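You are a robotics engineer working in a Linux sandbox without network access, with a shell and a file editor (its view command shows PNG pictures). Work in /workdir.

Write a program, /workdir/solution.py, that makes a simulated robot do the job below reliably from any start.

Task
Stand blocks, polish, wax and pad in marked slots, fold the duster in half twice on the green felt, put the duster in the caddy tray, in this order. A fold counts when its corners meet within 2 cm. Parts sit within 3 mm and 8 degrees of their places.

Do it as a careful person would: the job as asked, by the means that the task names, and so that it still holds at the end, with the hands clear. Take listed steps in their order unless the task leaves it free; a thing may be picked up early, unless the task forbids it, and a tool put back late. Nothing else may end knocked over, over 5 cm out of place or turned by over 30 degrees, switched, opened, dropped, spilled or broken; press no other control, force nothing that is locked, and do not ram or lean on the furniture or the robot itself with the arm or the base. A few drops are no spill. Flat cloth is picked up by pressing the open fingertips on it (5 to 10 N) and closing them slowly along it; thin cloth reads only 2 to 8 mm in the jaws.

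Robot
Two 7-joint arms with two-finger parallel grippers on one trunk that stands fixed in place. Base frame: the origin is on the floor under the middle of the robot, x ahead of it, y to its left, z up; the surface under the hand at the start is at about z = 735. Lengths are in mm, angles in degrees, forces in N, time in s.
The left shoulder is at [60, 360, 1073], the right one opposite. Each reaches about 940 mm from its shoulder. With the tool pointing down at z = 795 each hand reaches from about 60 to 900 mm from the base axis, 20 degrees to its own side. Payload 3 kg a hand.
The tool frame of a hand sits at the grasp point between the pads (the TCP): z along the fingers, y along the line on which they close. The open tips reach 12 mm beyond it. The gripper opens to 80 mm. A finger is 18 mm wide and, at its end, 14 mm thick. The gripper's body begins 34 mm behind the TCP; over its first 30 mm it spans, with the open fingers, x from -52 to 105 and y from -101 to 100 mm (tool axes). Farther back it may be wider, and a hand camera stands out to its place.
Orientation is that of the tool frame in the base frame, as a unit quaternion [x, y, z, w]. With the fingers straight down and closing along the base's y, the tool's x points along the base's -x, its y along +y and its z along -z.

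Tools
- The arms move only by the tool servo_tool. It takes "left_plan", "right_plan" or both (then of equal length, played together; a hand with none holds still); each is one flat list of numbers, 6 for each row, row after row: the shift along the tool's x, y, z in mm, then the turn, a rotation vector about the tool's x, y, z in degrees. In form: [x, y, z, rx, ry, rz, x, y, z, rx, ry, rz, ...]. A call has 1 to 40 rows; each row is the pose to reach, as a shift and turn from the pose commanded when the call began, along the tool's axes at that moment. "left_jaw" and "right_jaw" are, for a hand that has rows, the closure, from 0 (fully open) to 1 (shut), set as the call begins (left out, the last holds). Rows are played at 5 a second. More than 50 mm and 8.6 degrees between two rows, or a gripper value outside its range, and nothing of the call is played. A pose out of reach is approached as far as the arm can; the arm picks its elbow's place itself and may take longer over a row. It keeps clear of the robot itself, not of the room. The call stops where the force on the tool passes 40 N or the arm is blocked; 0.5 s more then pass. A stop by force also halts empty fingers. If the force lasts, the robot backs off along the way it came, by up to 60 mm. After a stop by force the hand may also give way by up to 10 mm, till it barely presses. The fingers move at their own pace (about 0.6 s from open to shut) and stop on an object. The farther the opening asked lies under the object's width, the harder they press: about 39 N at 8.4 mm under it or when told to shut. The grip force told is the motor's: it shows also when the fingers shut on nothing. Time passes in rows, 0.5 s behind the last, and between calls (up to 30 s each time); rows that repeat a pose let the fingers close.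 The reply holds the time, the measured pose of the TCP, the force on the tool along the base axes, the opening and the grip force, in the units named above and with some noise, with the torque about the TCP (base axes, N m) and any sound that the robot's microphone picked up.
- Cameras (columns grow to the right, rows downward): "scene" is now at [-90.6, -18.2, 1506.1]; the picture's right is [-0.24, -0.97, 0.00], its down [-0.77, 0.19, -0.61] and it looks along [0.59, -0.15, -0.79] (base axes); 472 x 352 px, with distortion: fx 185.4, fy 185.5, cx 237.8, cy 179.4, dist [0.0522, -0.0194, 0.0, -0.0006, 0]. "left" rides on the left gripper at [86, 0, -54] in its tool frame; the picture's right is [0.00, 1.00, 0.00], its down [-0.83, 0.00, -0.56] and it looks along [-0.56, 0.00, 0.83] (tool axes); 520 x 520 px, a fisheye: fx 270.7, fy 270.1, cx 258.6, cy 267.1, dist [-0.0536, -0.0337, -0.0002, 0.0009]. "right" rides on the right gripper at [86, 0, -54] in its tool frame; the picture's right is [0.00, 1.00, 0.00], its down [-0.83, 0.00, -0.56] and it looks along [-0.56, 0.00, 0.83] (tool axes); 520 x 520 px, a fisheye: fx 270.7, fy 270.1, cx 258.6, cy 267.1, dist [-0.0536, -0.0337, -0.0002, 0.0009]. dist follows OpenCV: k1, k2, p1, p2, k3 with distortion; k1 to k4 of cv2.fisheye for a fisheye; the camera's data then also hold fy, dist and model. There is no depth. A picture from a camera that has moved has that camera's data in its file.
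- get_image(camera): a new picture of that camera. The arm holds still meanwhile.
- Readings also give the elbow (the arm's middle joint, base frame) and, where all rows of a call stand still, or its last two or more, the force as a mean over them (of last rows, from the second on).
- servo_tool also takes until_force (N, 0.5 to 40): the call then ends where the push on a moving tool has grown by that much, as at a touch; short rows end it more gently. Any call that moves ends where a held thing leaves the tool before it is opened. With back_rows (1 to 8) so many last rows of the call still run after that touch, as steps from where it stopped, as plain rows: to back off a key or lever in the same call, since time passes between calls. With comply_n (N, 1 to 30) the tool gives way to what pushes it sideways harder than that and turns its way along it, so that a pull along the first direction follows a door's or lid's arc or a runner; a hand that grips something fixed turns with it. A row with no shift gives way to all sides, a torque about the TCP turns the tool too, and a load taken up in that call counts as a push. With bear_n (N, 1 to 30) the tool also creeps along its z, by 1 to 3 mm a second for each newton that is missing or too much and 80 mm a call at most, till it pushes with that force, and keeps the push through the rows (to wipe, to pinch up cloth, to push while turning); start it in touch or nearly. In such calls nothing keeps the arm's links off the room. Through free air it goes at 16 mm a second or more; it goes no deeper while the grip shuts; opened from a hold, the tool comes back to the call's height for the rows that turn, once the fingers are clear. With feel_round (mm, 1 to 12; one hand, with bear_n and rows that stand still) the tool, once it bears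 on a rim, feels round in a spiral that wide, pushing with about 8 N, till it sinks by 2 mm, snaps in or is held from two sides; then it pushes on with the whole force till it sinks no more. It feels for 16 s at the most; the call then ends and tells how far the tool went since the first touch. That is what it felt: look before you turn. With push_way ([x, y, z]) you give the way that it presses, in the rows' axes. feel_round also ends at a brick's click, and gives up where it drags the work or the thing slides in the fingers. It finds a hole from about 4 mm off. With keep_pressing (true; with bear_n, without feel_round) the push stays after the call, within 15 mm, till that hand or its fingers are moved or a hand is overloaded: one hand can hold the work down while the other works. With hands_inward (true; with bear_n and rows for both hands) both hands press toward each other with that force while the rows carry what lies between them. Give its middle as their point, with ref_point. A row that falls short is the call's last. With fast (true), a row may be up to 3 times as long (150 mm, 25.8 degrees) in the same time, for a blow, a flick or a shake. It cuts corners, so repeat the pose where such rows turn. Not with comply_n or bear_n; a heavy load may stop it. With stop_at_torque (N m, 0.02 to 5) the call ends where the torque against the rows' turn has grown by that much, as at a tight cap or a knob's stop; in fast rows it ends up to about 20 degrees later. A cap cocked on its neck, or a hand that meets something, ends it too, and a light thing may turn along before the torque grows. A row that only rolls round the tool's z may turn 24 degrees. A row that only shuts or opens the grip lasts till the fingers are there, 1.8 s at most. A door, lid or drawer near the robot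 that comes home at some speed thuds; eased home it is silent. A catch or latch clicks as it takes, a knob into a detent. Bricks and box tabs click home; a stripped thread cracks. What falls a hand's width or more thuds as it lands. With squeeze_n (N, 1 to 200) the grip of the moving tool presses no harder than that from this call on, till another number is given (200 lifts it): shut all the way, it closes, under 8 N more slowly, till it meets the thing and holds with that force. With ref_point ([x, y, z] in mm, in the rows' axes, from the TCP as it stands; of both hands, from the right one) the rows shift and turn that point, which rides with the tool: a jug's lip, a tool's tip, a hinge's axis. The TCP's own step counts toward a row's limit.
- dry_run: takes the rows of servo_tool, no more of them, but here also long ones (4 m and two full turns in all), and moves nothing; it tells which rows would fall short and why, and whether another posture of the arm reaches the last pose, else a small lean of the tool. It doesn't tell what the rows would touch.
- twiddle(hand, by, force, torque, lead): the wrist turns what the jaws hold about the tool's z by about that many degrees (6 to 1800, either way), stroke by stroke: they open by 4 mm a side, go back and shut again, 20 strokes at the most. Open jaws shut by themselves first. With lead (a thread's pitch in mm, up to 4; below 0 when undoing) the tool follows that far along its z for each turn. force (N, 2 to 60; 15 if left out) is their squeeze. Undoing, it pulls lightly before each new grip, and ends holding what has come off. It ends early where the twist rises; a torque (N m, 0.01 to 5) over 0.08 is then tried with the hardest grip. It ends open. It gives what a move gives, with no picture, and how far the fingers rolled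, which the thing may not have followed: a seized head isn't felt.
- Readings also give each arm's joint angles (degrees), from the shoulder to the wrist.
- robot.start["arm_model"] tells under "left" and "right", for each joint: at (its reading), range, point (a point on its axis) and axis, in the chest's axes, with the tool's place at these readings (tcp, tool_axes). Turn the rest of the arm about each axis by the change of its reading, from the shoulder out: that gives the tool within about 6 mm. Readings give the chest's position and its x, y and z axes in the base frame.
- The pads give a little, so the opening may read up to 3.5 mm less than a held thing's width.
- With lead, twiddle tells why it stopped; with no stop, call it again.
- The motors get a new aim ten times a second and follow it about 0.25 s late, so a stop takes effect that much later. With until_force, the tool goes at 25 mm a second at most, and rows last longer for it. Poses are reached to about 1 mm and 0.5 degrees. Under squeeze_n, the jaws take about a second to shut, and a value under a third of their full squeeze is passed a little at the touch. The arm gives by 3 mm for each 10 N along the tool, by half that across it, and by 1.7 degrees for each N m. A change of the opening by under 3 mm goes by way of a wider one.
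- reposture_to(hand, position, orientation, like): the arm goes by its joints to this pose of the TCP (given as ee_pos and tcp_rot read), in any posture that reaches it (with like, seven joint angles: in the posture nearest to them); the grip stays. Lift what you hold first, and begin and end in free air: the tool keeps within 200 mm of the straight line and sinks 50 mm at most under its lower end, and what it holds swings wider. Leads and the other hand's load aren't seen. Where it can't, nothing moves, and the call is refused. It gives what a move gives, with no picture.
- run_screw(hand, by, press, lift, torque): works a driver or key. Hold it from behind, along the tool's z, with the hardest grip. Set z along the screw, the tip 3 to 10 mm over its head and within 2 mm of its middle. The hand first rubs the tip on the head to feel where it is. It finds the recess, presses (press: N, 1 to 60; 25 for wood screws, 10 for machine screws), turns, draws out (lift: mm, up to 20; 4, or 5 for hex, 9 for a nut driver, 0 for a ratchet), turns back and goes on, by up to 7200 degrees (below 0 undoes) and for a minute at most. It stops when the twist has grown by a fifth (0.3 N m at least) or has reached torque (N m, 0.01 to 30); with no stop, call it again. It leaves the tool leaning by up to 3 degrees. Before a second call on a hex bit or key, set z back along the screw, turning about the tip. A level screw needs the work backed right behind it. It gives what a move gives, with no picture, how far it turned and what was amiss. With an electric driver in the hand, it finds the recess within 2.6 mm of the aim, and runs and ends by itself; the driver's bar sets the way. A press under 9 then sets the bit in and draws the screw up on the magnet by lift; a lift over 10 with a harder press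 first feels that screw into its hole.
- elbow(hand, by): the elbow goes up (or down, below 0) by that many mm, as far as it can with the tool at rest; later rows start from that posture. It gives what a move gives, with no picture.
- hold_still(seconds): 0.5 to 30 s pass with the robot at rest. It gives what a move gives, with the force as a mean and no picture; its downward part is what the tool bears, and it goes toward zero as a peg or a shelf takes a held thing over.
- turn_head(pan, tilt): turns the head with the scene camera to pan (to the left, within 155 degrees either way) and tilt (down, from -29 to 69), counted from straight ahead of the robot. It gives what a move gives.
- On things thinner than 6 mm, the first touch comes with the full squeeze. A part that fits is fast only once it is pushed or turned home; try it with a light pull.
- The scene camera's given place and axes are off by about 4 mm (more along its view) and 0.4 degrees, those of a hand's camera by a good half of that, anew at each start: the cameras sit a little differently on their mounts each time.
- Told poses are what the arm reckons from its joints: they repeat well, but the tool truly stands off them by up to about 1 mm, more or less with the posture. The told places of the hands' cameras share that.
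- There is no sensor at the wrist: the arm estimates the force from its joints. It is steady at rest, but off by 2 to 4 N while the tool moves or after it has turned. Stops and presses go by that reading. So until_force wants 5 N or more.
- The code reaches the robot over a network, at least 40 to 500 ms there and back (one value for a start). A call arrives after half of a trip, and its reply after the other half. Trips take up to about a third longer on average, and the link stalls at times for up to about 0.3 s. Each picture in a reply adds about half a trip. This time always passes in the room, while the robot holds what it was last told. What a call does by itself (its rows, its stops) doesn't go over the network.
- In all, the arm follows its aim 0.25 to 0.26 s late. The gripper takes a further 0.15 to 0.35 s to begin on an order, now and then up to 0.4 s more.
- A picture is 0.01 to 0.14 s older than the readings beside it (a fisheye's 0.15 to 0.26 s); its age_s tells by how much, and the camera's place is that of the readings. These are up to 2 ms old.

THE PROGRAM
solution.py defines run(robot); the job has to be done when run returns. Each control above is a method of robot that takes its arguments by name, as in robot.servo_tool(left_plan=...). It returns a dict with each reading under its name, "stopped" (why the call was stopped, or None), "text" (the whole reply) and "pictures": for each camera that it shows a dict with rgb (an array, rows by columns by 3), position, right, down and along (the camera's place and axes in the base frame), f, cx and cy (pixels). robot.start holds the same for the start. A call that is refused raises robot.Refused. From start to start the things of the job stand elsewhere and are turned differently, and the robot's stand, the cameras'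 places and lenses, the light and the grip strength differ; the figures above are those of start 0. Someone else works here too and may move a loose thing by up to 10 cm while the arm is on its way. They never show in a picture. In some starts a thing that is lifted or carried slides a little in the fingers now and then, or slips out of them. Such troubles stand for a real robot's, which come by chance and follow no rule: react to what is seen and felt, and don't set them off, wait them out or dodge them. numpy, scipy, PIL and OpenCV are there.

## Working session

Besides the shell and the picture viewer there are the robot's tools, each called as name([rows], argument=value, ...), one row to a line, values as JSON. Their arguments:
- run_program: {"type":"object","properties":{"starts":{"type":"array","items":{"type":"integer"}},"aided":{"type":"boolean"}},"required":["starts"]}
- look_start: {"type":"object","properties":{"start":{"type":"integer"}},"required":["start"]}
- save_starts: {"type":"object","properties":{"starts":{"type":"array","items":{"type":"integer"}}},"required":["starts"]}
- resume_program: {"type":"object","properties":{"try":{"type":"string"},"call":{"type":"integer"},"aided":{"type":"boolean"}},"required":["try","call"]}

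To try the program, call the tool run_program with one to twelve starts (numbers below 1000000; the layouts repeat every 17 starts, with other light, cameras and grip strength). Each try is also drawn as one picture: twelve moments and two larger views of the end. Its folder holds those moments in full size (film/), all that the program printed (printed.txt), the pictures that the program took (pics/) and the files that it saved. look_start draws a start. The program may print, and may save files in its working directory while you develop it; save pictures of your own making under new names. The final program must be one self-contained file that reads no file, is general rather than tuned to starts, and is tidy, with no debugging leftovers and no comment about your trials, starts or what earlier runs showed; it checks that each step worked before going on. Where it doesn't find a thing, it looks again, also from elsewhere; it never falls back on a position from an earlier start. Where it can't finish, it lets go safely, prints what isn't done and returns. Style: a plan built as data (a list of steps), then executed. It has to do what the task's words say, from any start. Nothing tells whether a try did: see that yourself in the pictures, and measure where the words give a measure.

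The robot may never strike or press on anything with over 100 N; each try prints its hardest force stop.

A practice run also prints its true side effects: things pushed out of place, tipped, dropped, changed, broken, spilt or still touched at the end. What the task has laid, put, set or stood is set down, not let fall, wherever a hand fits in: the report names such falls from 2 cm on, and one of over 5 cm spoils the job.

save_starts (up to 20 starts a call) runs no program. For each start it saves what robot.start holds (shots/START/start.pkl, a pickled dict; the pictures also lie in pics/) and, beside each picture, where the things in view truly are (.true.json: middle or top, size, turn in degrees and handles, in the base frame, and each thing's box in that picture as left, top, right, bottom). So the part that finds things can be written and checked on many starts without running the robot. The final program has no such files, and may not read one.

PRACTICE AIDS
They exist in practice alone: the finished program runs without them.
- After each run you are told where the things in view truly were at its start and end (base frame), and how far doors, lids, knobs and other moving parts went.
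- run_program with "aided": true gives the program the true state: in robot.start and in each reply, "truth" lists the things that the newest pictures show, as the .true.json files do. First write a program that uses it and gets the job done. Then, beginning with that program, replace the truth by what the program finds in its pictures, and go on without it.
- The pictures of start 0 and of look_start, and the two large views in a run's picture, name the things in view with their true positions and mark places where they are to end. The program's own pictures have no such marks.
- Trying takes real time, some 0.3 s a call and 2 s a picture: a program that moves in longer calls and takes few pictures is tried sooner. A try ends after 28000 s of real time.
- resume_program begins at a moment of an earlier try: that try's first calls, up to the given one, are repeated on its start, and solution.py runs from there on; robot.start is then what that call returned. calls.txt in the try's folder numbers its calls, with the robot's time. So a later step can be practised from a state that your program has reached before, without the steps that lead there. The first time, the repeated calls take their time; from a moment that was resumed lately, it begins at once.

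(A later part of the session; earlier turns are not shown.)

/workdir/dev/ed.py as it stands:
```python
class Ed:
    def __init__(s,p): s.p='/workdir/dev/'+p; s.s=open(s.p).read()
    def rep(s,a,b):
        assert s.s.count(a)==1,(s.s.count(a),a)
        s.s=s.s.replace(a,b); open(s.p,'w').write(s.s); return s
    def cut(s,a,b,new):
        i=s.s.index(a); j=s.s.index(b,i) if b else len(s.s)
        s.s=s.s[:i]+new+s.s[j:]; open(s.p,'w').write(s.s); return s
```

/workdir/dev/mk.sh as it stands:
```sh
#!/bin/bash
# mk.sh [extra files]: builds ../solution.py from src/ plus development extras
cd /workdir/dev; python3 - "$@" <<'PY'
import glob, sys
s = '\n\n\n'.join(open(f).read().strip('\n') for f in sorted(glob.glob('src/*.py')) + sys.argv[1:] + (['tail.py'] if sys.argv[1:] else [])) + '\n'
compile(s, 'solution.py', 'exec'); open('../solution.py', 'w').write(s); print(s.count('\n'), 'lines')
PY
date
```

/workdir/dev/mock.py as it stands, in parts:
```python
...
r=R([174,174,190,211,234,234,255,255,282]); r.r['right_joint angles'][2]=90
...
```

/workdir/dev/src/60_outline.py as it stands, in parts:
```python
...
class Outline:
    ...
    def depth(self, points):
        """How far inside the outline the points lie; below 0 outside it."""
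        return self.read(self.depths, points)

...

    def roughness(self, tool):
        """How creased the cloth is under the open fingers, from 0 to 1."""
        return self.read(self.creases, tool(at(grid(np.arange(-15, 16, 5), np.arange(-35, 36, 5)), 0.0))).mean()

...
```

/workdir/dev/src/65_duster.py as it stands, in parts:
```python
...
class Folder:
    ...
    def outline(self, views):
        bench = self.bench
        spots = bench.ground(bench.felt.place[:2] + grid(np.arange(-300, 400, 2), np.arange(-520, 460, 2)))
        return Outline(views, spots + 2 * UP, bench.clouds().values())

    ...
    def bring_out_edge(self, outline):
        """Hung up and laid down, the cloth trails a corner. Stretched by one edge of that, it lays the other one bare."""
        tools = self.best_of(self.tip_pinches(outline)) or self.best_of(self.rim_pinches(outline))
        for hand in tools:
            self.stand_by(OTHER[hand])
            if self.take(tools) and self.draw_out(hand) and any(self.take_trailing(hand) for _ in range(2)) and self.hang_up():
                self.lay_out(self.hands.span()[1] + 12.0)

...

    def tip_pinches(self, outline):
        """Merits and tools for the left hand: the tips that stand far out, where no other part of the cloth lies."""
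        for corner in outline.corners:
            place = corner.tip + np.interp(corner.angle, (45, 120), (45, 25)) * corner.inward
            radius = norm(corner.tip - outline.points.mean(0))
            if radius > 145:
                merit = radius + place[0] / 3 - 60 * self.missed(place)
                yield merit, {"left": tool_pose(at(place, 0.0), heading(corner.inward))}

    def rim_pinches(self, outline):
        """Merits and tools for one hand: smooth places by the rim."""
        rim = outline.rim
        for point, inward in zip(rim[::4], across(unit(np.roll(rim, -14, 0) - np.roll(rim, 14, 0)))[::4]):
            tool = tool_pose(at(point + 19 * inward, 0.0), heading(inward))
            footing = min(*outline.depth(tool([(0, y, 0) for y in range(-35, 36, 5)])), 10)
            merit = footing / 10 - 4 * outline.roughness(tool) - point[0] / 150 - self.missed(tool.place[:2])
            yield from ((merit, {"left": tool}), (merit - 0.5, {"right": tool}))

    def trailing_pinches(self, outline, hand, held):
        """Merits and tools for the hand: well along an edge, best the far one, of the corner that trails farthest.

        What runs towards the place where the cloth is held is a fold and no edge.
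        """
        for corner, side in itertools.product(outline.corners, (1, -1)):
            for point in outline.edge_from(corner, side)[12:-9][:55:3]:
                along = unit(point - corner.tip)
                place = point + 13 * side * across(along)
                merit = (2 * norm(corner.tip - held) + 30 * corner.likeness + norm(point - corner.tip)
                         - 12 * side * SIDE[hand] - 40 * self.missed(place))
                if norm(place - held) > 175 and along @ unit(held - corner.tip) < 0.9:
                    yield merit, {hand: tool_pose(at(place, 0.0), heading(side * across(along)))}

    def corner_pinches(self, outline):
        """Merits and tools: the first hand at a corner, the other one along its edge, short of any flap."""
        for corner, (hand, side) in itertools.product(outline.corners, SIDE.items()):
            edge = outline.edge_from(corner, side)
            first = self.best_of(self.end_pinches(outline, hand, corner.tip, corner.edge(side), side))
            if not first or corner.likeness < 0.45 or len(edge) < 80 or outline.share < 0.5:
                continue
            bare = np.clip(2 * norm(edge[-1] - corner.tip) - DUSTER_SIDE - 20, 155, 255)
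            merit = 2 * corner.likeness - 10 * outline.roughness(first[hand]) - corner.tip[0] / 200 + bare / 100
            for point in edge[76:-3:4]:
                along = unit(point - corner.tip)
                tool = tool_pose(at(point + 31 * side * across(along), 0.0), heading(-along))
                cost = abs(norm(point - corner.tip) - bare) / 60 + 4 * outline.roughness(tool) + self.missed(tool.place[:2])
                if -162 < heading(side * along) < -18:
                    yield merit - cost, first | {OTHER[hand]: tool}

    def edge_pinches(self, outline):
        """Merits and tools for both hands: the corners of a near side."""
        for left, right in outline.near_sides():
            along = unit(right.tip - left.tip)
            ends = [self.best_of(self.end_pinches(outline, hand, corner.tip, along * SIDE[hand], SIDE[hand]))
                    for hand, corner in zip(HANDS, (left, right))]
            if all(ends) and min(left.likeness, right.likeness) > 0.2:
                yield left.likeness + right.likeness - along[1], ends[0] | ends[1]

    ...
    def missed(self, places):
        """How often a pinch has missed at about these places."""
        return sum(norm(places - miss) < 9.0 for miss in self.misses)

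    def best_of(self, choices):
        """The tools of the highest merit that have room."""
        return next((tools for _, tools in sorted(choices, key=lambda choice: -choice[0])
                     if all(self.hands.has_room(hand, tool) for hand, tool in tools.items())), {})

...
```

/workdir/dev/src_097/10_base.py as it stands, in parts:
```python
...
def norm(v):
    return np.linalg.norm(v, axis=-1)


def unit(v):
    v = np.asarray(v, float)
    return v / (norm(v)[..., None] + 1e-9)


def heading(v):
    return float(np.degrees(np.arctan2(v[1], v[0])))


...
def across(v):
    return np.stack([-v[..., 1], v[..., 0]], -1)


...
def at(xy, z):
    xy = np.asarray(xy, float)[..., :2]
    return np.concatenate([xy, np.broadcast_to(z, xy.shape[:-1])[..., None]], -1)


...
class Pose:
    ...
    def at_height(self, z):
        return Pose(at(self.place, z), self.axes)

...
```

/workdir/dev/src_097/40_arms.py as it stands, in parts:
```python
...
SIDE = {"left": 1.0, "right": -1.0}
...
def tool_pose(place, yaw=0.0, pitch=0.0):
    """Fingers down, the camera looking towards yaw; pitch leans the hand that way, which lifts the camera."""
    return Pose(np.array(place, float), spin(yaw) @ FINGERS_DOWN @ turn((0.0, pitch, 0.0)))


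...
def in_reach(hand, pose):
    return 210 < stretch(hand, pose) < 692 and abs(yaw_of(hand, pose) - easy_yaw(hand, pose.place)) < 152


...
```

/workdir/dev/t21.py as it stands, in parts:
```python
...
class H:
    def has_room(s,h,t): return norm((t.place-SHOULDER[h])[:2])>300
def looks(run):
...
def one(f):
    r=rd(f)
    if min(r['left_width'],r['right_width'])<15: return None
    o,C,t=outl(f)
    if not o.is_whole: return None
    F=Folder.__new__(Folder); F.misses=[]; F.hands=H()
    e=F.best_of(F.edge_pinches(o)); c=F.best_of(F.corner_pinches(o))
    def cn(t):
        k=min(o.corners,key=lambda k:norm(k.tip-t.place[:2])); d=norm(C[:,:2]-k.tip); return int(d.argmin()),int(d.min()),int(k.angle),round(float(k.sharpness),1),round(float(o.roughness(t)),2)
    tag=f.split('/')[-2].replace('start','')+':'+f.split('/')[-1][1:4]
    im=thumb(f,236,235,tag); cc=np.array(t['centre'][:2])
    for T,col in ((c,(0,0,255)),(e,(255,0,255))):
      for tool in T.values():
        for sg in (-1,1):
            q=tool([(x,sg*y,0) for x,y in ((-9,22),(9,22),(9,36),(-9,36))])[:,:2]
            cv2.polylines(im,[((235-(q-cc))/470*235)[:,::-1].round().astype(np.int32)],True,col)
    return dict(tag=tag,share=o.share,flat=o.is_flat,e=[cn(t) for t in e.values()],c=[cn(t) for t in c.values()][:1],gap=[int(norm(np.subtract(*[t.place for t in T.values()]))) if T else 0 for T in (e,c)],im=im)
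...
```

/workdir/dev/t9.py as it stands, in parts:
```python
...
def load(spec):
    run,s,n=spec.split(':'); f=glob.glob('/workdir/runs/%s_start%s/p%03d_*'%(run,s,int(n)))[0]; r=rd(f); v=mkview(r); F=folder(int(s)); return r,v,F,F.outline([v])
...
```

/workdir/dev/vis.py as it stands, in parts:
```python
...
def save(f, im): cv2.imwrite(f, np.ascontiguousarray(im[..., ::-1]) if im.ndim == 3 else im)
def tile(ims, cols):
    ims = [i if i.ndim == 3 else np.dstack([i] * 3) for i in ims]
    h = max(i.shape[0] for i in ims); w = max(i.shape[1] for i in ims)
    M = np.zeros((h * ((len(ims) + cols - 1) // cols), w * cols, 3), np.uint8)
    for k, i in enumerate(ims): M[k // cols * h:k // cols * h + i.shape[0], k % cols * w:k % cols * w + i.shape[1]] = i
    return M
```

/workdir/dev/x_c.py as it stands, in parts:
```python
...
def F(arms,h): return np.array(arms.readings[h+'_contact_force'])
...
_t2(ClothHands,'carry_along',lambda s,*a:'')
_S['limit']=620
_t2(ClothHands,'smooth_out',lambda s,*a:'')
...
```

View /tmp/m.png

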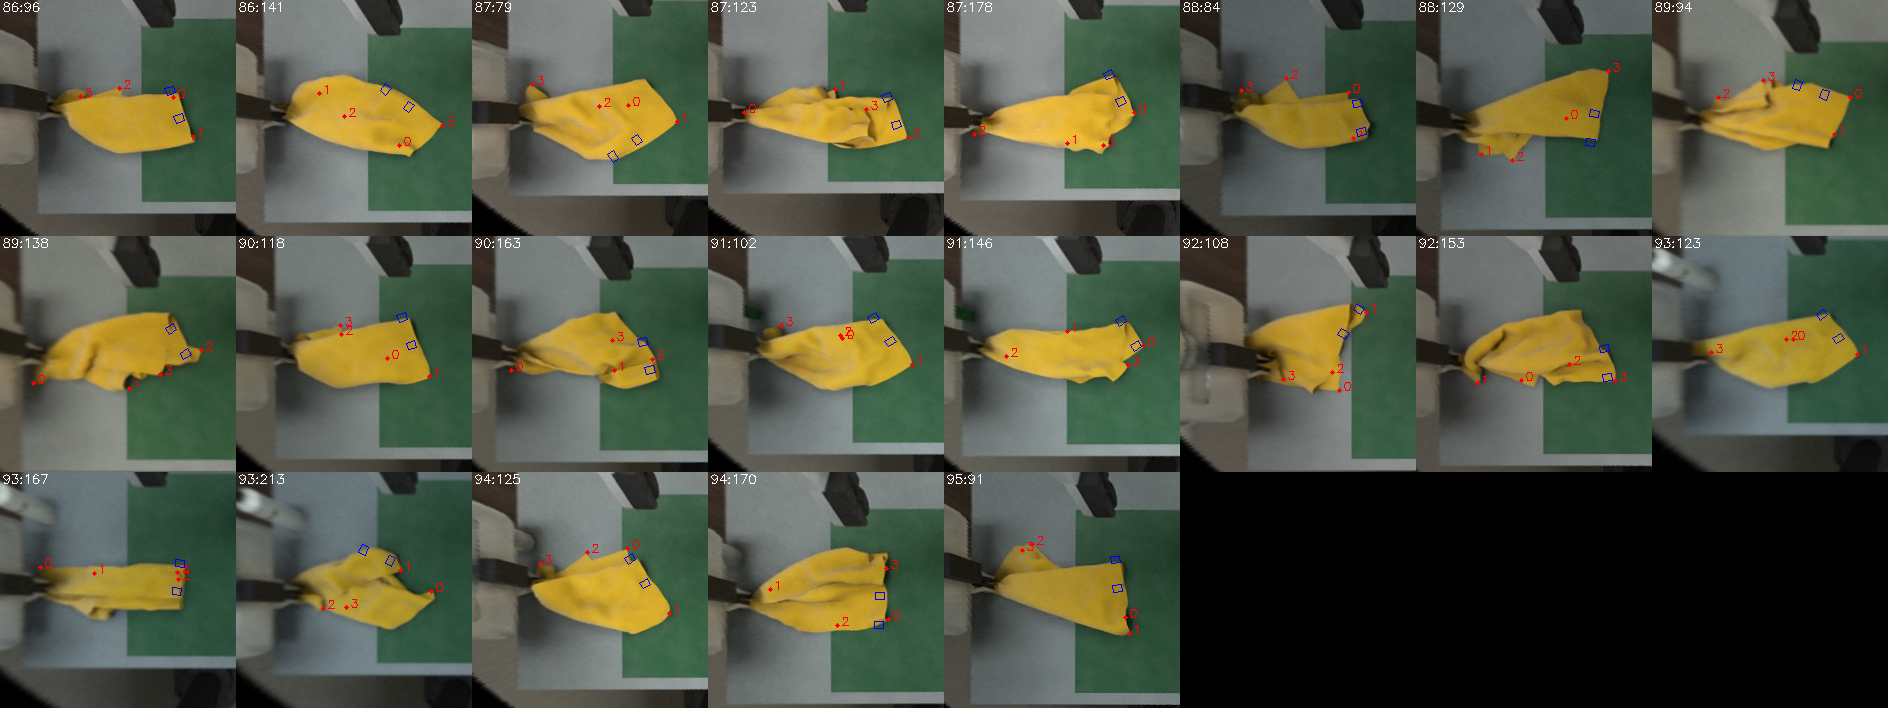

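```bash
cd /workdir/dev; python3 - <<'E'
from ed import Ed
Ed('t21.py').rep("for T,col in ((c,(0,0,255)),(e,(255,0,255))):","for T,col in [(e,(255,0,255)) if e else (c,(0,0,255)) if c else (F.best_of(F.tip_pinches(o)) or F.best_of(F.rim_pinches(o)),(0,0,0))]:").rep("[:2])>300","[:2])>300 and in_reach(h,t.at_height(750))")
E
python3 t21.py 082 099 | grep -v "^[G] " | cut -c1-100 | head -24; python3 - <<'E'
import pickle; from vis import *
R=pickle.load(open('/tmp/R.pkl','rb'))
S=[r for r in R if not r['flat']]
a=[r for r in S if r['tag'].startswith('099')]; b=[r for r in S if r['tag'].startswith('082') and r['share']>.36]
save('/tmp/m.png',tile([r['im'] for r in (a[:20]+b)[:48]],8))
E
./mk.sh dbg.py x_c.py; for i in 1 2; do timeout 300 python3 mock.py $i 2>&1 | tail -4 | cut -c1-200; done
```

```text
100
edge 30 good 24
B 082_53:243 0.78 222 (1, 89, 1.0, 0.0) (20, 70, 1.0, 0.33)
B 082_54:450 0.34 224 (70, 119, 0.4, 0.4) (19, 97, 0.7, 0.16)
B 082_57:430 0.76 215 (18, 69, 1.0, 0.36) (3, 84, 0.7, 0.16)
B 082_60:211 0.45 220 (2, 89, 1.0, 0.01) (42, 102, 0.9, 0.09)
B 099_93:150 0.41 213 (31, 71, 1.0, 0.05) (64, 130, 0.7, 0.32)
corner 49 good 48
B 082_57:511 0.59 130 [(0, 88, 107, 1.0, 0.17)]
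2392 lines
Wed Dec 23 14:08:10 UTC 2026
ok spread the duster on the felt
ok fold the duster in half
failed fold the duster in half again the corners of the second fold do not meet
failed put the duster in the tray the duster has come unfolded
ok spread the duster on the felt
ok fold the duster in half
failed fold the duster in half again the corners of the second fold do not meet
failed put the duster in the tray the duster has come unfolded
```

View /tmp/m.png

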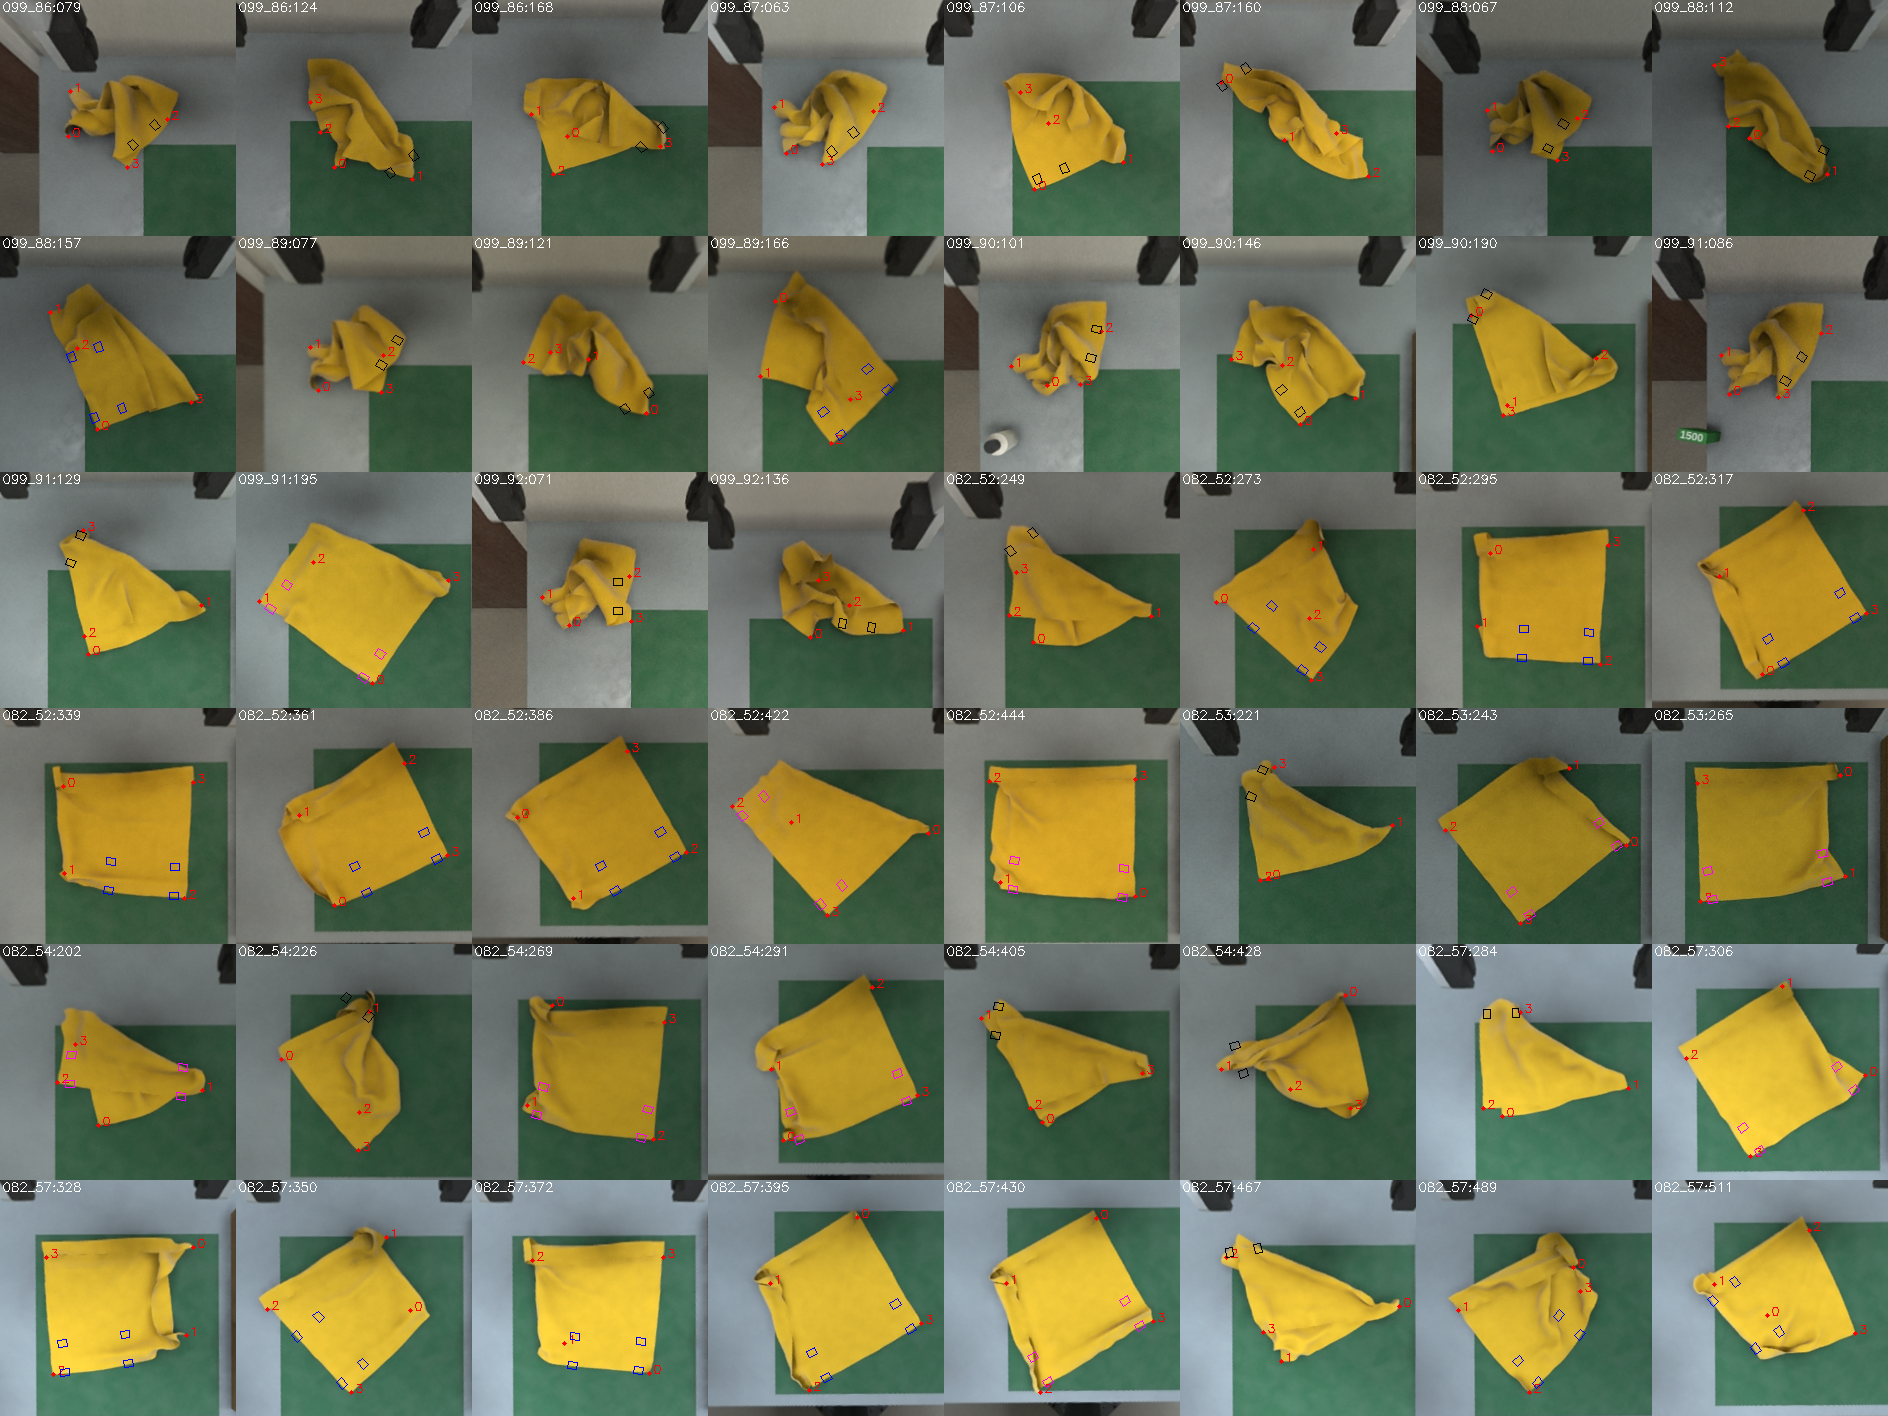

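```bash
cd /workdir/dev; python3 - <<'E'
from ed import Ed
e=Ed('src/65_duster.py')
e.cut('    def tip_pinches','    def rim_pinches','')
e.rep("self.best_of(self.tip_pinches(outline)) or self.best_of(self.rim_pinches(outline))","self.best_of(self.rim_pinches(outline))")
e.rep('''            footing = min(*outline.depth(tool([(0, y, 0) for y in range(-35, 36, 5)])), 10)
            merit = footing / 10 - 4''','''            merit = outline.footing(tool) / 10 - 4''')
e.cut('''                place = point + 13 * side * across(along)''','    def corner_pinches','''                place = point + 14 * side * across(along)
                tool = tool_pose(at(place, 0.0), heading(place - point))
                merit = (2 * norm(corner.tip - held) + 30 * corner.likeness + norm(point - corner.tip)
                         + 4 * min(outline.footing(tool), 0) - 12 * side * SIDE[hand] - 40 * self.missed(place))
                if norm(place - held) > 175 and along @ unit(held - corner.tip) < 0.9:
                    yield merit, {hand: tool}

''')
e.rep("min(left.likeness, right.likeness) > 0.2:","min(left.likeness, right.likeness) > np.interp(outline.share, (0.4, 0.55), (0.8, 0.2)):")
Ed('src/60_outline.py').rep('''    def roughness(self''','''    def footing(self, tool):
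        """How far inside the outline the open fingers stand, up to 10 mm."""
        return min(*self.depth(tool([(0, y, 0) for y in range(-35, 36, 5)])), 10.0)

    def roughness(self''')
Ed('t21.py').rep("F.best_of(F.tip_pinches(o)) or ","")
Ed('x_c.py').rep("_S['limit']=620","_S['limit']=300")
E
./mk.sh dbg.py x_c.py; for i in 1 3; do timeout 300 python3 mock.py $i 2>&1 | tail -4 | cut -c1-200|head -2; done
```

```text
2387 lines
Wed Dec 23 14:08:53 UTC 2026
ok spread the duster on the felt
ok fold the duster in half
ok spread the duster on the felt
ok fold the duster in half
```

run_program(starts=[86,87,88,89,90,91,92,93,94,95], aided=true)

```text
start 86: the program ran to its end; ended at 703 s after 370 calls; force stops 0; side effects: none; picture: runs/100_start86/film.png
truly, at the start (base frame, mm): purple sanding block middle [453.0, 259.0, 765.0], turned 79.0 degrees; red sanding block middle [464.0, 142.0, 765.0], turned 8.0 degrees; orange sanding block middle [413.0, -77.0, 767.0], turned -95.0 degrees; green sanding block middle [396.0, 45.0, 767.0], turned -146.0 degrees; blue sanding block middle [422.0, -21.0, 767.0], turned 113.0 degrees; polish bottle middle [375.0, 228.0, 782.0], turned 15.0 degrees; wax tin middle [539.0, 147.0, 762.0], turned 169.0 degrees; buffing pad middle [395.0, 139.0, 773.0], turned -69.0 degrees; duster middle [753.0, 128.0, 753.0], its own corners [[717.0, 229.0, 738.0], [801.0, 218.0, 747.0], [753.0, 29.0, 736.0], [654.0, 111.0, 736.0]], 25% lying open; green felt top [514.0, -106.0, 737.0], turned 90.0 degrees; caddy tray top [626.0, -436.0, 741.0], turned -90.0 degrees; finishing caddy middle [542.0, -436.0, 752.0], turned -90.0 degrees
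truly, at the end (base frame, mm): purple sanding block middle [392.0, -342.0, 773.0], turned 90.0 degrees; red sanding block middle [392.0, -389.0, 773.0], turned -90.0 degrees; orange sanding block middle [391.0, -436.0, 773.0], turned -90.0 degrees; green sanding block middle [392.0, -483.0, 773.0], turned -90.0 degrees; blue sanding block middle [393.0, -529.0, 773.0], turned 90.0 degrees; polish bottle middle [471.0, -358.0, 790.0], turned 15.0 degrees; wax tin middle [472.0, -436.0, 770.0], turned 179.0 degrees; buffing pad middle [471.0, -515.0, 781.0], turned -69.0 degrees; duster middle [627.0, -438.0, 744.0], its own corners [[690.0, -371.0, 765.0], [675.0, -385.0, 749.0], [695.0, -366.0, 742.0], [691.0, -366.0, 742.0]], 25% lying open; green felt top [514.0, -106.0, 737.0], turned 90.0 degrees; caddy tray top [626.0, -436.0, 741.0], turned -90.0 degrees; finishing caddy middle [542.0, -436.0, 752.0], turned -90.0 degrees; blue work t-shirt middle [479.0, -848.0, 785.0], its own corners (two of the hem, then the upper outer ends) [[436.0, -947.0, 741.0], [455.0, -915.0, 740.0], [519.0, -945.0, 769.0], [505.0, -945.0, 743.0]], the middle of its top edge [501.0, -790.0, 818.0], 12% lying open; washing basket middle [485.0, -845.0, 777.0], turned -180.0 degrees

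start 87: the program ran to its end; ended at 678 s after 333 calls; force stops 0; side effects: none; picture: runs/100_start87/film.png
truly, at the start (base frame, mm): purple sanding block middle [501.0, -39.0, 767.0], turned -116.0 degrees; red sanding block middle [495.0, 107.0, 765.0], turned 143.0 degrees; orange sanding block middle [694.0, -54.0, 767.0], turned -133.0 degrees; green sanding block middle [432.0, 131.0, 765.0], turned -3.0 degrees; blue sanding block middle [377.0, 137.0, 765.0], turned -162.0 degrees; polish bottle middle [534.0, 186.0, 782.0], turned -176.0 degrees; wax tin middle [466.0, 273.0, 762.0], turned -158.0 degrees; buffing pad middle [555.0, 26.0, 775.0], turned -104.0 degrees; duster middle [803.0, 161.0, 752.0], its own corners [[732.0, 242.0, 736.0], [822.0, 262.0, 744.0], [817.0, 65.0, 736.0], [710.0, 168.0, 741.0]], 28% lying open; green felt top [564.0, -106.0, 737.0], turned 90.0 degrees; caddy tray top [676.0, -436.0, 741.0], turned -90.0 degrees; finishing caddy middle [592.0, -436.0, 752.0], turned -90.0 degrees
truly, at the end (base frame, mm): purple sanding block middle [443.0, -341.0, 773.0], turned -90.0 degrees; red sanding block middle [441.0, -389.0, 773.0], turned 90.0 degrees; orange sanding block middle [442.0, -436.0, 773.0], turned -90.0 degrees; green sanding block middle [443.0, -483.0, 773.0], turned -90.0 degrees; blue sanding block middle [443.0, -530.0, 773.0], turned -89.0 degrees; polish bottle middle [521.0, -359.0, 790.0], turned -176.0 degrees; wax tin middle [520.0, -436.0, 770.0], turned -158.0 degrees; buffing pad middle [522.0, -514.0, 781.0], turned -103.0 degrees; duster middle [672.0, -15.0, 741.0], its own corners [[628.0, -208.0, 738.0], [526.0, 49.0, 754.0], [720.0, 180.0, 736.0], [646.0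, -77.0, 738.0]], 62% lying open; green felt top [564.0, -106.0, 737.0], turned 90.0 degrees; caddy tray top [676.0, -436.0, 741.0], turned -90.0 degrees
CRASH TimeoutError('cloth time limit') (2355, '_guard')

start 88: the program ran to its end; ended at 668 s after 305 calls; force stops 0; side effects: none; picture: runs/100_start88/film.png
truly, at the start (base frame, mm): purple sanding block middle [643.0, -58.0, 767.0], turned 175.0 degrees; red sanding block middle [353.0, 168.0, 765.0], turned 54.0 degrees; orange sanding block middle [430.0, 109.0, 765.0], turned 38.0 degrees; green sanding block middle [441.0, 188.0, 765.0], turned -105.0 degrees; blue sanding block middle [364.0, 78.0, 765.0], turned 165.0 degrees; polish bottle middle [544.0, 196.0, 782.0], turned 39.0 degrees; wax tin middle [499.0, 101.0, 762.0], turned 86.0 degrees; buffing pad middle [536.0, -92.0, 775.0], turned 122.0 degrees; duster middle [754.0, 56.0, 752.0], its own corners [[688.0, 139.0, 739.0], [772.0, 150.0, 736.0], [756.0, -31.0, 736.0], [670.0, 10.0, 738.0]], 26% lying open; green felt top [514.0, -156.0, 737.0], turned 90.0 degrees; caddy tray top [626.0, -486.0, 741.0], turned -90.0 degrees; finishing caddy middle [542.0, -486.0, 752.0], turned -90.0 degrees; door lever middle [922.0, 412.0, 1021.0], turned to -0.0 degrees (shut 0.0, open 40.0)
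truly, at the end (base frame, mm): purple sanding block middle [392.0, -392.0, 773.0], turned 90.0 degrees; red sanding block middle [392.0, -439.0, 773.0], turned 90.0 degrees; orange sanding block middle [392.0, -486.0, 773.0], turned 90.0 degrees; green sanding block middle [392.0, -533.0, 773.0], turned -90.0 degrees; blue sanding block middle [392.0, -580.0, 773.0], turned 90.0 degrees; polish bottle middle [472.0, -408.0, 790.0], turned 39.0 degrees; wax tin middle [471.0, -486.0, 770.0], turned 88.0 degrees; buffing pad middle [471.0, -564.0, 781.0], turned 122.0 degrees; duster middle [627.0, -489.0, 744.0], its own corners [[692.0, -414.0, 746.0], [687.0, -419.0, 745.0], [691.0, -413.0, 742.0], [692.0, -420.0, 742.0]], 26% lying open; green felt top [514.0, -156.0, 737.0], turned 90.0 degrees; caddy tray top [626.0, -486.0, 741.0], turned -90.0 degrees; finishing caddy middle [542.0, -486.0, 752.0], turned -90.0 degrees; blue work t-shirt middle [479.0, -898.0, 785.0], its own corners (two of the hem, then the upper outer ends) [[436.0, -997.0, 741.0], [455.0, -965.0, 740.0], [519.0, -995.0, 769.0], [505.0, -995.0, 743.0]], the middle of its top edge [501.0, -840.0, 818.0], 12% lying open; washing basket middle [485.0, -895.0, 777.0], turned -180.0 degrees
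truly, parts that move: door lever turns from 0 (shut) to 40 (open) degrees: -0 at the start, -0 to -0 on the way, -0 at the end

start 89: the program ran to its end; ended at 695 s after 339 calls; force stops 0; side effects: none; picture: runs/100_start89/film.png
truly, at the start (base frame, mm): purple sanding block middle [336.0, 137.0, 765.0], turned 4.0 degrees; red sanding block middle [459.0, 110.0, 765.0], turned 147.0 degrees; orange sanding block middle [533.0, 113.0, 765.0], turned 74.0 degrees; green sanding block middle [307.0, 223.0, 765.0], turned -150.0 degrees; blue sanding block middle [397.0, 117.0, 765.0], turned 22.0 degrees; polish bottle middle [421.0, 239.0, 782.0], turned 91.0 degrees; wax tin middle [535.0, 170.0, 762.0], turned -102.0 degrees; buffing pad middle [352.0, 28.0, 775.0], turned 10.0 degrees; duster middle [670.0, 108.0, 751.0], its own corners [[597.0, 179.0, 740.0], [685.0, 197.0, 736.0], [668.0, 49.0, 736.0], [594.0, 54.0, 738.0]], 24% lying open; green felt top [464.0, -106.0, 737.0], turned 90.0 degrees; caddy tray top [576.0, -436.0, 741.0], turned -90.0 degrees; finishing caddy middle [492.0, -436.0, 752.0], turned -90.0 degrees
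truly, at the end (base frame, mm): purple sanding block middle [342.0, -341.0, 773.0], turned -90.0 degrees; red sanding block middle [342.0, -389.0, 773.0], turned 90.0 degrees; orange sanding block middle [342.0, -436.0, 773.0], turned 89.0 degrees; green sanding block middle [342.0, -483.0, 773.0], turned 90.0 degrees; blue sanding block middle [342.0, -530.0, 773.0], turned -89.0 degrees; polish bottle middle [421.0, -358.0, 790.0], turned 92.0 degrees; wax tin middle [421.0, -437.0, 770.0], turned -102.0 degrees; buffing pad middle [421.0, -513.0, 781.0], turned 11.0 degrees; duster middle [635.0, 30.0, 740.0], its own corners [[457.0, -71.0, 738.0], [590.0, 167.0, 736.0], [710.0, 157.0, 740.0], [693.0, -123.0, 740.0]], 70% lying open; green felt top [464.0, -106.0, 737.0], turned 90.0 degrees; caddy tray top [576.0, -436.0, 741.0], turned -90.0 degrees
CRASH TimeoutError('cloth time limit') (2355, '_guard')

start 90: the program ran to its end; ended at 649 s after 321 calls; force stops 0; side effects: none; picture: runs/100_start90/film.png
truly, at the start (base frame, mm): purple sanding block middle [350.0, 288.0, 765.0], turned 142.0 degrees; red sanding block middle [363.0, 6.0, 767.0], turned -131.0 degrees; orange sanding block middle [386.0, 96.0, 767.0], turned -68.0 degrees; green sanding block middle [445.0, 261.0, 765.0], turned -101.0 degrees; blue sanding block middle [362.0, 212.0, 765.0], turned -18.0 degrees; polish bottle middle [569.0, 281.0, 782.0], turned -148.0 degrees; wax tin middle [550.0, 202.0, 762.0], turned 34.0 degrees; buffing pad middle [416.0, 202.0, 773.0], turned -87.0 degrees; duster middle [731.0, 172.0, 750.0], its own corners [[668.0, 202.0, 736.0], [706.0, 272.0, 741.0], [779.0, 92.0, 736.0], [670.0, 134.0, 736.0]],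 26% lying open; green felt top [514.0, -56.0, 737.0], turned 90.0 degrees; caddy tray top [626.0, -386.0, 741.0], turned -90.0 degrees; finishing caddy middle [542.0, -386.0, 752.0], turned -90.0 degrees
truly, at the end (base frame, mm): purple sanding block middle [392.0, -292.0, 773.0], turned 90.0 degrees; red sanding block middle [392.0, -338.0, 773.0], turned -90.0 degrees; orange sanding block middle [392.0, -386.0, 773.0], turned -90.0 degrees; green sanding block middle [392.0, -433.0, 773.0], turned -90.0 degrees; blue sanding block middle [393.0, -480.0, 773.0], turned -90.0 degrees; polish bottle middle [471.0, -308.0, 790.0], turned -147.0 degrees; wax tin middle [471.0, -386.0, 770.0], turned 34.0 degrees; buffing pad middle [472.0, -464.0, 781.0], turned -86.0 degrees; duster middle [626.0, -388.0, 744.0], its own corners [[692.0, -312.0, 749.0], [686.0, -314.0, 744.0], [695.0, -317.0, 744.0], [688.0, -317.0, 742.0]], 26% lying open; green felt top [514.0, -56.0, 737.0], turned 90.0 degrees; caddy tray top [626.0, -386.0, 741.0], turned -90.0 degrees; finishing caddy middle [542.0, -386.0, 752.0], turned -90.0 degrees; blue work t-shirt middle [479.0, -798.0, 785.0], its own corners (two of the hem, then the upper outer ends) [[436.0, -897.0, 741.0], [455.0, -865.0, 740.0], [519.0, -895.0, 769.0], [505.0, -895.0, 743.0]], the middle of its top edge [501.0, -740.0, 818.0], 12% lying open; washing basket middle [485.0, -795.0, 777.0], turned -180.0 degrees

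start 91: the program ran to its end; ended at 668 s after 330 calls; force stops 0; side effects: none; picture: runs/100_start91/film.png
truly, at the start (base frame, mm): purple sanding block middle [469.0, 210.0, 765.0], turned -27.0 degrees; red sanding block middle [333.0, 209.0, 765.0], turned -158.0 degrees; orange sanding block middle [507.0, 52.0, 767.0], turned 106.0 degrees; green sanding block middle [577.0, 293.0, 765.0], turned 170.0 degrees; blue sanding block middle [464.0, -14.0, 767.0], turned -150.0 degrees; polish bottle middle [513.0, 300.0, 782.0], turned -78.0 degrees; wax tin middle [579.0, 198.0, 762.0], turned -159.0 degrees; buffing pad middle [408.0, 298.0, 773.0], turned 161.0 degrees; duster middle [750.0, 211.0, 751.0], its own corners [[669.0, 294.0, 736.0], [746.0, 308.0, 741.0], [794.0, 108.0, 736.0], [662.0, 193.0, 741.0]], 26% lying open; green felt top [514.0, -56.0, 737.0], turned 90.0 degrees; caddy tray top [626.0, -386.0, 741.0], turned -90.0 degrees; finishing caddy middle [542.0, -386.0, 752.0], turned -90.0 degrees; door lever middle [922.0, 512.0, 1021.0], turned to -0.0 degrees (shut 0.0, open 40.0)
truly, at the end (base frame, mm): purple sanding block middle [392.0, -292.0, 773.0], turned -90.0 degrees; red sanding block middle [393.0, -338.0, 773.0], turned 90.0 degrees; orange sanding block middle [393.0, -386.0, 773.0], turned 90.0 degrees; green sanding block middle [393.0, -433.0, 773.0], turned 90.0 degrees; blue sanding block middle [393.0, -480.0, 773.0], turned -90.0 degrees; polish bottle middle [471.0, -309.0, 790.0], turned -78.0 degrees; wax tin middle [470.0, -386.0, 770.0], turned -159.0 degrees; buffing pad middle [471.0, -464.0, 781.0], turned 162.0 degrees; duster middle [666.0, -4.0, 740.0], its own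 corners [[699.0, 164.0, 744.0], [614.0, -79.0, 738.0], [634.0, -196.0, 738.0], [513.0, 70.0, 746.0]], 65% lying open; green felt top [514.0, -56.0, 737.0], turned 90.0 degrees; caddy tray top [626.0, -386.0, 741.0], turned -90.0 degrees
truly, parts that move: door lever turns from 0 (shut) to 40 (open) degrees: -0 at the start, -0 to -0 on the way, -0 at the end
CRASH TimeoutError('cloth time limit') (2355, '_guard')

start 92: the program ran to its end; ended at 715 s after 336 calls; force stops 0; side effects: none; picture: runs/100_start92/film.png
truly, at the start (base frame, mm): purple sanding block middle [439.0, 9.0, 767.0], turned 112.0 degrees; red sanding block middle [386.0, 312.0, 765.0], turned -84.0 degrees; orange sanding block middle [430.0, 191.0, 765.0], turned 70.0 degrees; green sanding block middle [613.0, 90.0, 767.0], turned 9.0 degrees; blue sanding block middle [402.0, 254.0, 765.0], turned 56.0 degrees; polish bottle middle [506.0, 222.0, 782.0], turned -86.0 degrees; wax tin middle [485.0, 295.0, 762.0], turned -162.0 degrees; buffing pad middle [403.0, 74.0, 775.0], turned 58.0 degrees; duster middle [738.0, 214.0, 750.0], its own corners [[668.0, 256.0, 736.0], [725.0, 311.0, 736.0], [766.0, 134.0, 736.0], [676.0, 130.0, 736.0]], 25% lying open; green felt top [514.0, -56.0, 737.0], turned 90.0 degrees; caddy tray top [626.0, -386.0, 741.0], turned -90.0 degrees; finishing caddy middle [542.0, -386.0, 752.0], turned -90.0 degrees; door lever middle [922.0, 512.0, 1021.0], turned to -0.0 degrees (shut 0.0, open 40.0)
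truly, at the end (base frame, mm): purple sanding block middle [392.0, -291.0, 773.0], turned 90.0 degrees; red sanding block middle [392.0, -339.0, 773.0], turned -90.0 degrees; orange sanding block middle [393.0, -386.0, 773.0], turned 90.0 degrees; green sanding block middle [393.0, -433.0, 773.0], turned -90.0 degrees; blue sanding block middle [392.0, -479.0, 773.0], turned 90.0 degrees; polish bottle middle [471.0, -309.0, 790.0], turned -85.0 degrees; wax tin middle [471.0, -386.0, 770.0], turned -161.0 degrees; buffing pad middle [472.0, -464.0, 781.0], turned 58.0 degrees; duster middle [624.0, -388.0, 744.0], its own corners [[682.0, -314.0, 751.0], [681.0, -315.0, 745.0], [692.0, -315.0, 743.0], [689.0, -316.0, 742.0]], 25% lying open; green felt top [514.0, -56.0, 737.0], turned 90.0 degrees; caddy tray top [626.0, -386.0, 741.0], turned -90.0 degrees; finishing caddy middle [542.0, -386.0, 752.0], turned -90.0 degrees; blue work t-shirt middle [479.0, -798.0, 785.0], its own corners (two of the hem, then the upper outer ends) [[436.0, -897.0, 741.0], [455.0, -865.0, 740.0], [519.0, -895.0, 769.0], [505.0, -895.0, 743.0]], the middle of its top edge [501.0, -740.0, 818.0], 12% lying open; washing basket middle [485.0, -795.0, 777.0], turned -180.0 degrees
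truly, parts that move: door lever turns from 0 (shut) to 40 (open) degrees: -0 at the start, -0 to -0 on the way, -0 at the end

start 93: the program ran to its end; ended at 681 s after 322 calls; force stops 0; side effects: none; picture: runs/100_start93/film.png
truly, at the start (base frame, mm): purple sanding block middle [515.0, 131.0, 765.0], turned 112.0 degrees; red sanding block middle [372.0, 81.0, 765.0], turned 175.0 degrees; orange sanding block middle [437.0, 70.0, 765.0], turned -103.0 degrees; green sanding block middle [461.0, -34.0, 767.0], turned 120.0 degrees; blue sanding block middle [668.0, -34.0, 767.0], turned -112.0 degrees; polish bottle middle [662.0, 186.0, 782.0], turned -52.0 degrees; wax tin middle [626.0, 94.0, 762.0], turned 32.0 degrees; buffing pad middle [567.0, -63.0, 775.0], turned 69.0 degrees; duster middle [772.0, 54.0, 752.0], its own corners [[701.0, 139.0, 745.0], [786.0, 150.0, 736.0], [789.0, -40.0, 736.0], [682.0, 39.0, 736.0]], 26% lying open; green felt top [564.0, -156.0, 737.0], turned 90.0 degrees; caddy tray top [676.0, -486.0, 741.0], turned -90.0 degrees; finishing caddy middle [592.0, -486.0, 752.0], turned -90.0 degrees
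truly, at the end (base frame, mm): purple sanding block middle [442.0, -391.0, 773.0], turned 90.0 degrees; red sanding block middle [443.0, -438.0, 773.0], turned 90.0 degrees; orange sanding block middle [442.0, -486.0, 773.0], turned -90.0 degrees; green sanding block middle [442.0, -532.0, 773.0], turned 90.0 degrees; polish bottle middle [520.0, -408.0, 790.0], turned -55.0 degrees; wax tin middle [522.0, -487.0, 770.0], turned 33.0 degrees; buffing pad middle [521.0, -564.0, 781.0], turned 68.0 degrees; duster middle [685.0, 32.0, 745.0], its own corners [[530.0, 87.0, 745.0], [690.0, 130.0, 756.0], [718.0, -113.0, 738.0], [689.0, 107.0, 739.0]], 28% lying open; green felt top [564.0, -156.0, 737.0], turned 90.0 degrees; caddy tray top [676.0, -486.0, 741.0], turned -90.0 degrees
CRASH TimeoutError('cloth time limit') (2355, '_guard')

start 94: the program ran to its end; ended at 725 s after 366 calls; force stops 0; side effects: none; picture: runs/100_start94/film.png
truly, at the start (base frame, mm): purple sanding block middle [393.0, 41.0, 767.0], turned 11.0 degrees; red sanding block middle [567.0, 193.0, 765.0], turned 150.0 degrees; orange sanding block middle [454.0, 271.0, 765.0], turned -173.0 degrees; green sanding block middle [417.0, 148.0, 765.0], turned -68.0 degrees; blue sanding block middle [352.0, 112.0, 767.0], turned 22.0 degrees; polish bottle middle [589.0, 264.0, 782.0], turned -179.0 degrees; wax tin middle [555.0, 14.0, 764.0], turned -127.0 degrees; buffing pad middle [342.0, 267.0, 773.0], turned -147.0 degrees; duster middle [753.0, 173.0, 750.0], its own corners [[685.0, 246.0, 736.0], [768.0, 266.0, 741.0], [788.0, 73.0, 736.0], [672.0, 134.0, 737.0]], 26% lying open; green felt top [514.0, -56.0, 737.0], turned 90.0 degrees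; caddy tray top [626.0, -386.0, 741.0], turned -90.0 degrees; finishing caddy middle [542.0, -386.0, 752.0], turned -90.0 degrees
truly, at the end (base frame, mm): purple sanding block middle [393.0, -292.0, 773.0], turned -90.0 degrees; red sanding block middle [392.0, -339.0, 773.0], turned 90.0 degrees; orange sanding block middle [392.0, -385.0, 773.0], turned 90.0 degrees; green sanding block middle [392.0, -433.0, 773.0], turned -90.0 degrees; blue sanding block middle [393.0, -479.0, 773.0], turned -90.0 degrees; polish bottle middle [472.0, -308.0, 790.0], turned -177.0 degrees; wax tin middle [471.0, -386.0, 770.0], turned -126.0 degrees; buffing pad middle [470.0, -464.0, 781.0], turned -147.0 degrees; duster middle [625.0, -388.0, 744.0], its own corners [[691.0, -316.0, 753.0], [688.0, -318.0, 752.0], [686.0, -316.0, 745.0], [687.0, -315.0, 742.0]], 25% lying open; green felt top [514.0, -56.0, 737.0], turned 90.0 degrees; caddy tray top [626.0, -386.0, 741.0], turned -90.0 degrees; finishing caddy middle [542.0, -386.0, 752.0], turned -90.0 degrees; blue work t-shirt middle [479.0, -798.0, 785.0], its own corners (two of the hem, then the upper outer ends) [[436.0, -897.0, 741.0], [455.0, -865.0, 740.0], [519.0, -895.0, 769.0], [505.0, -895.0, 743.0]], the middle of its top edge [501.0, -740.0, 818.0], 12% lying open; washing basket middle [485.0, -795.0, 777.0], turned -180.0 degrees

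start 95: the program ran to its end; ended at 645 s after 328 calls; force stops 0; side effects: none; picture: runs/100_start95/film.png
truly, at the start (base frame, mm): purple sanding block middle [474.0, 218.0, 765.0], turned -129.0 degrees; red sanding block middle [305.0, 164.0, 765.0], turned 21.0 degrees; orange sanding block middle [409.0, 230.0, 765.0], turned -162.0 degrees; green sanding block middle [359.0, 227.0, 765.0], turned 18.0 degrees; blue sanding block middle [398.0, 36.0, 767.0], turned -60.0 degrees; polish bottle middle [376.0, 149.0, 782.0], turned 29.0 degrees; wax tin middle [452.0, 148.0, 762.0], turned 79.0 degrees; buffing pad middle [557.0, -80.0, 775.0], turned 86.0 degrees; duster middle [687.0, 145.0, 752.0], its own corners [[641.0, 222.0, 737.0], [730.0, 231.0, 743.0], [677.0, 57.0, 736.0], [599.0, 133.0, 736.0]], 25% lying open; green felt top [464.0, -106.0, 737.0], turned 90.0 degrees; caddy tray top [576.0, -436.0, 741.0], turned -90.0 degrees; door lever middle [872.0, 462.0, 1021.0], turned to -0.0 degrees (shut 0.0, open 40.0); finishing caddy middle [492.0, -436.0, 752.0], turned -90.0 degrees
truly, at the end (base frame, mm): purple sanding block middle [343.0, -342.0, 773.0], turned -90.0 degrees; red sanding block middle [342.0, -389.0, 773.0], turned -90.0 degrees; orange sanding block middle [343.0, -436.0, 773.0], turned 90.0 degrees; green sanding block middle [343.0, -483.0, 773.0], turned -90.0 degrees; blue sanding block middle [342.0, -529.0, 773.0], turned -90.0 degrees; polish bottle middle [421.0, -358.0, 790.0], turned 30.0 degrees; wax tin middle [422.0, -436.0, 770.0], turned 78.0 degrees; buffing pad middle [421.0, -514.0, 781.0], turned 86.0 degrees; duster middle [681.0, 14.0, 745.0], its own corners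 [[651.0, 85.0, 736.0], [602.0, 92.0, 750.0], [663.0, -111.0, 739.0], [696.0, -101.0, 755.0]], 28% lying open; green felt top [464.0, -106.0, 737.0], turned 90.0 degrees; caddy tray top [576.0, -436.0, 741.0], turned -90.0 degrees
truly, parts that move: door lever turns from 0 (shut) to 40 (open) degrees: -0 at the start, -0 to -0 on the way, -0 at the end
Failed to put the duster in the tray: the duster has come unfolded.
CRASH TimeoutError('cloth time limit') (2355, '_guard')
```

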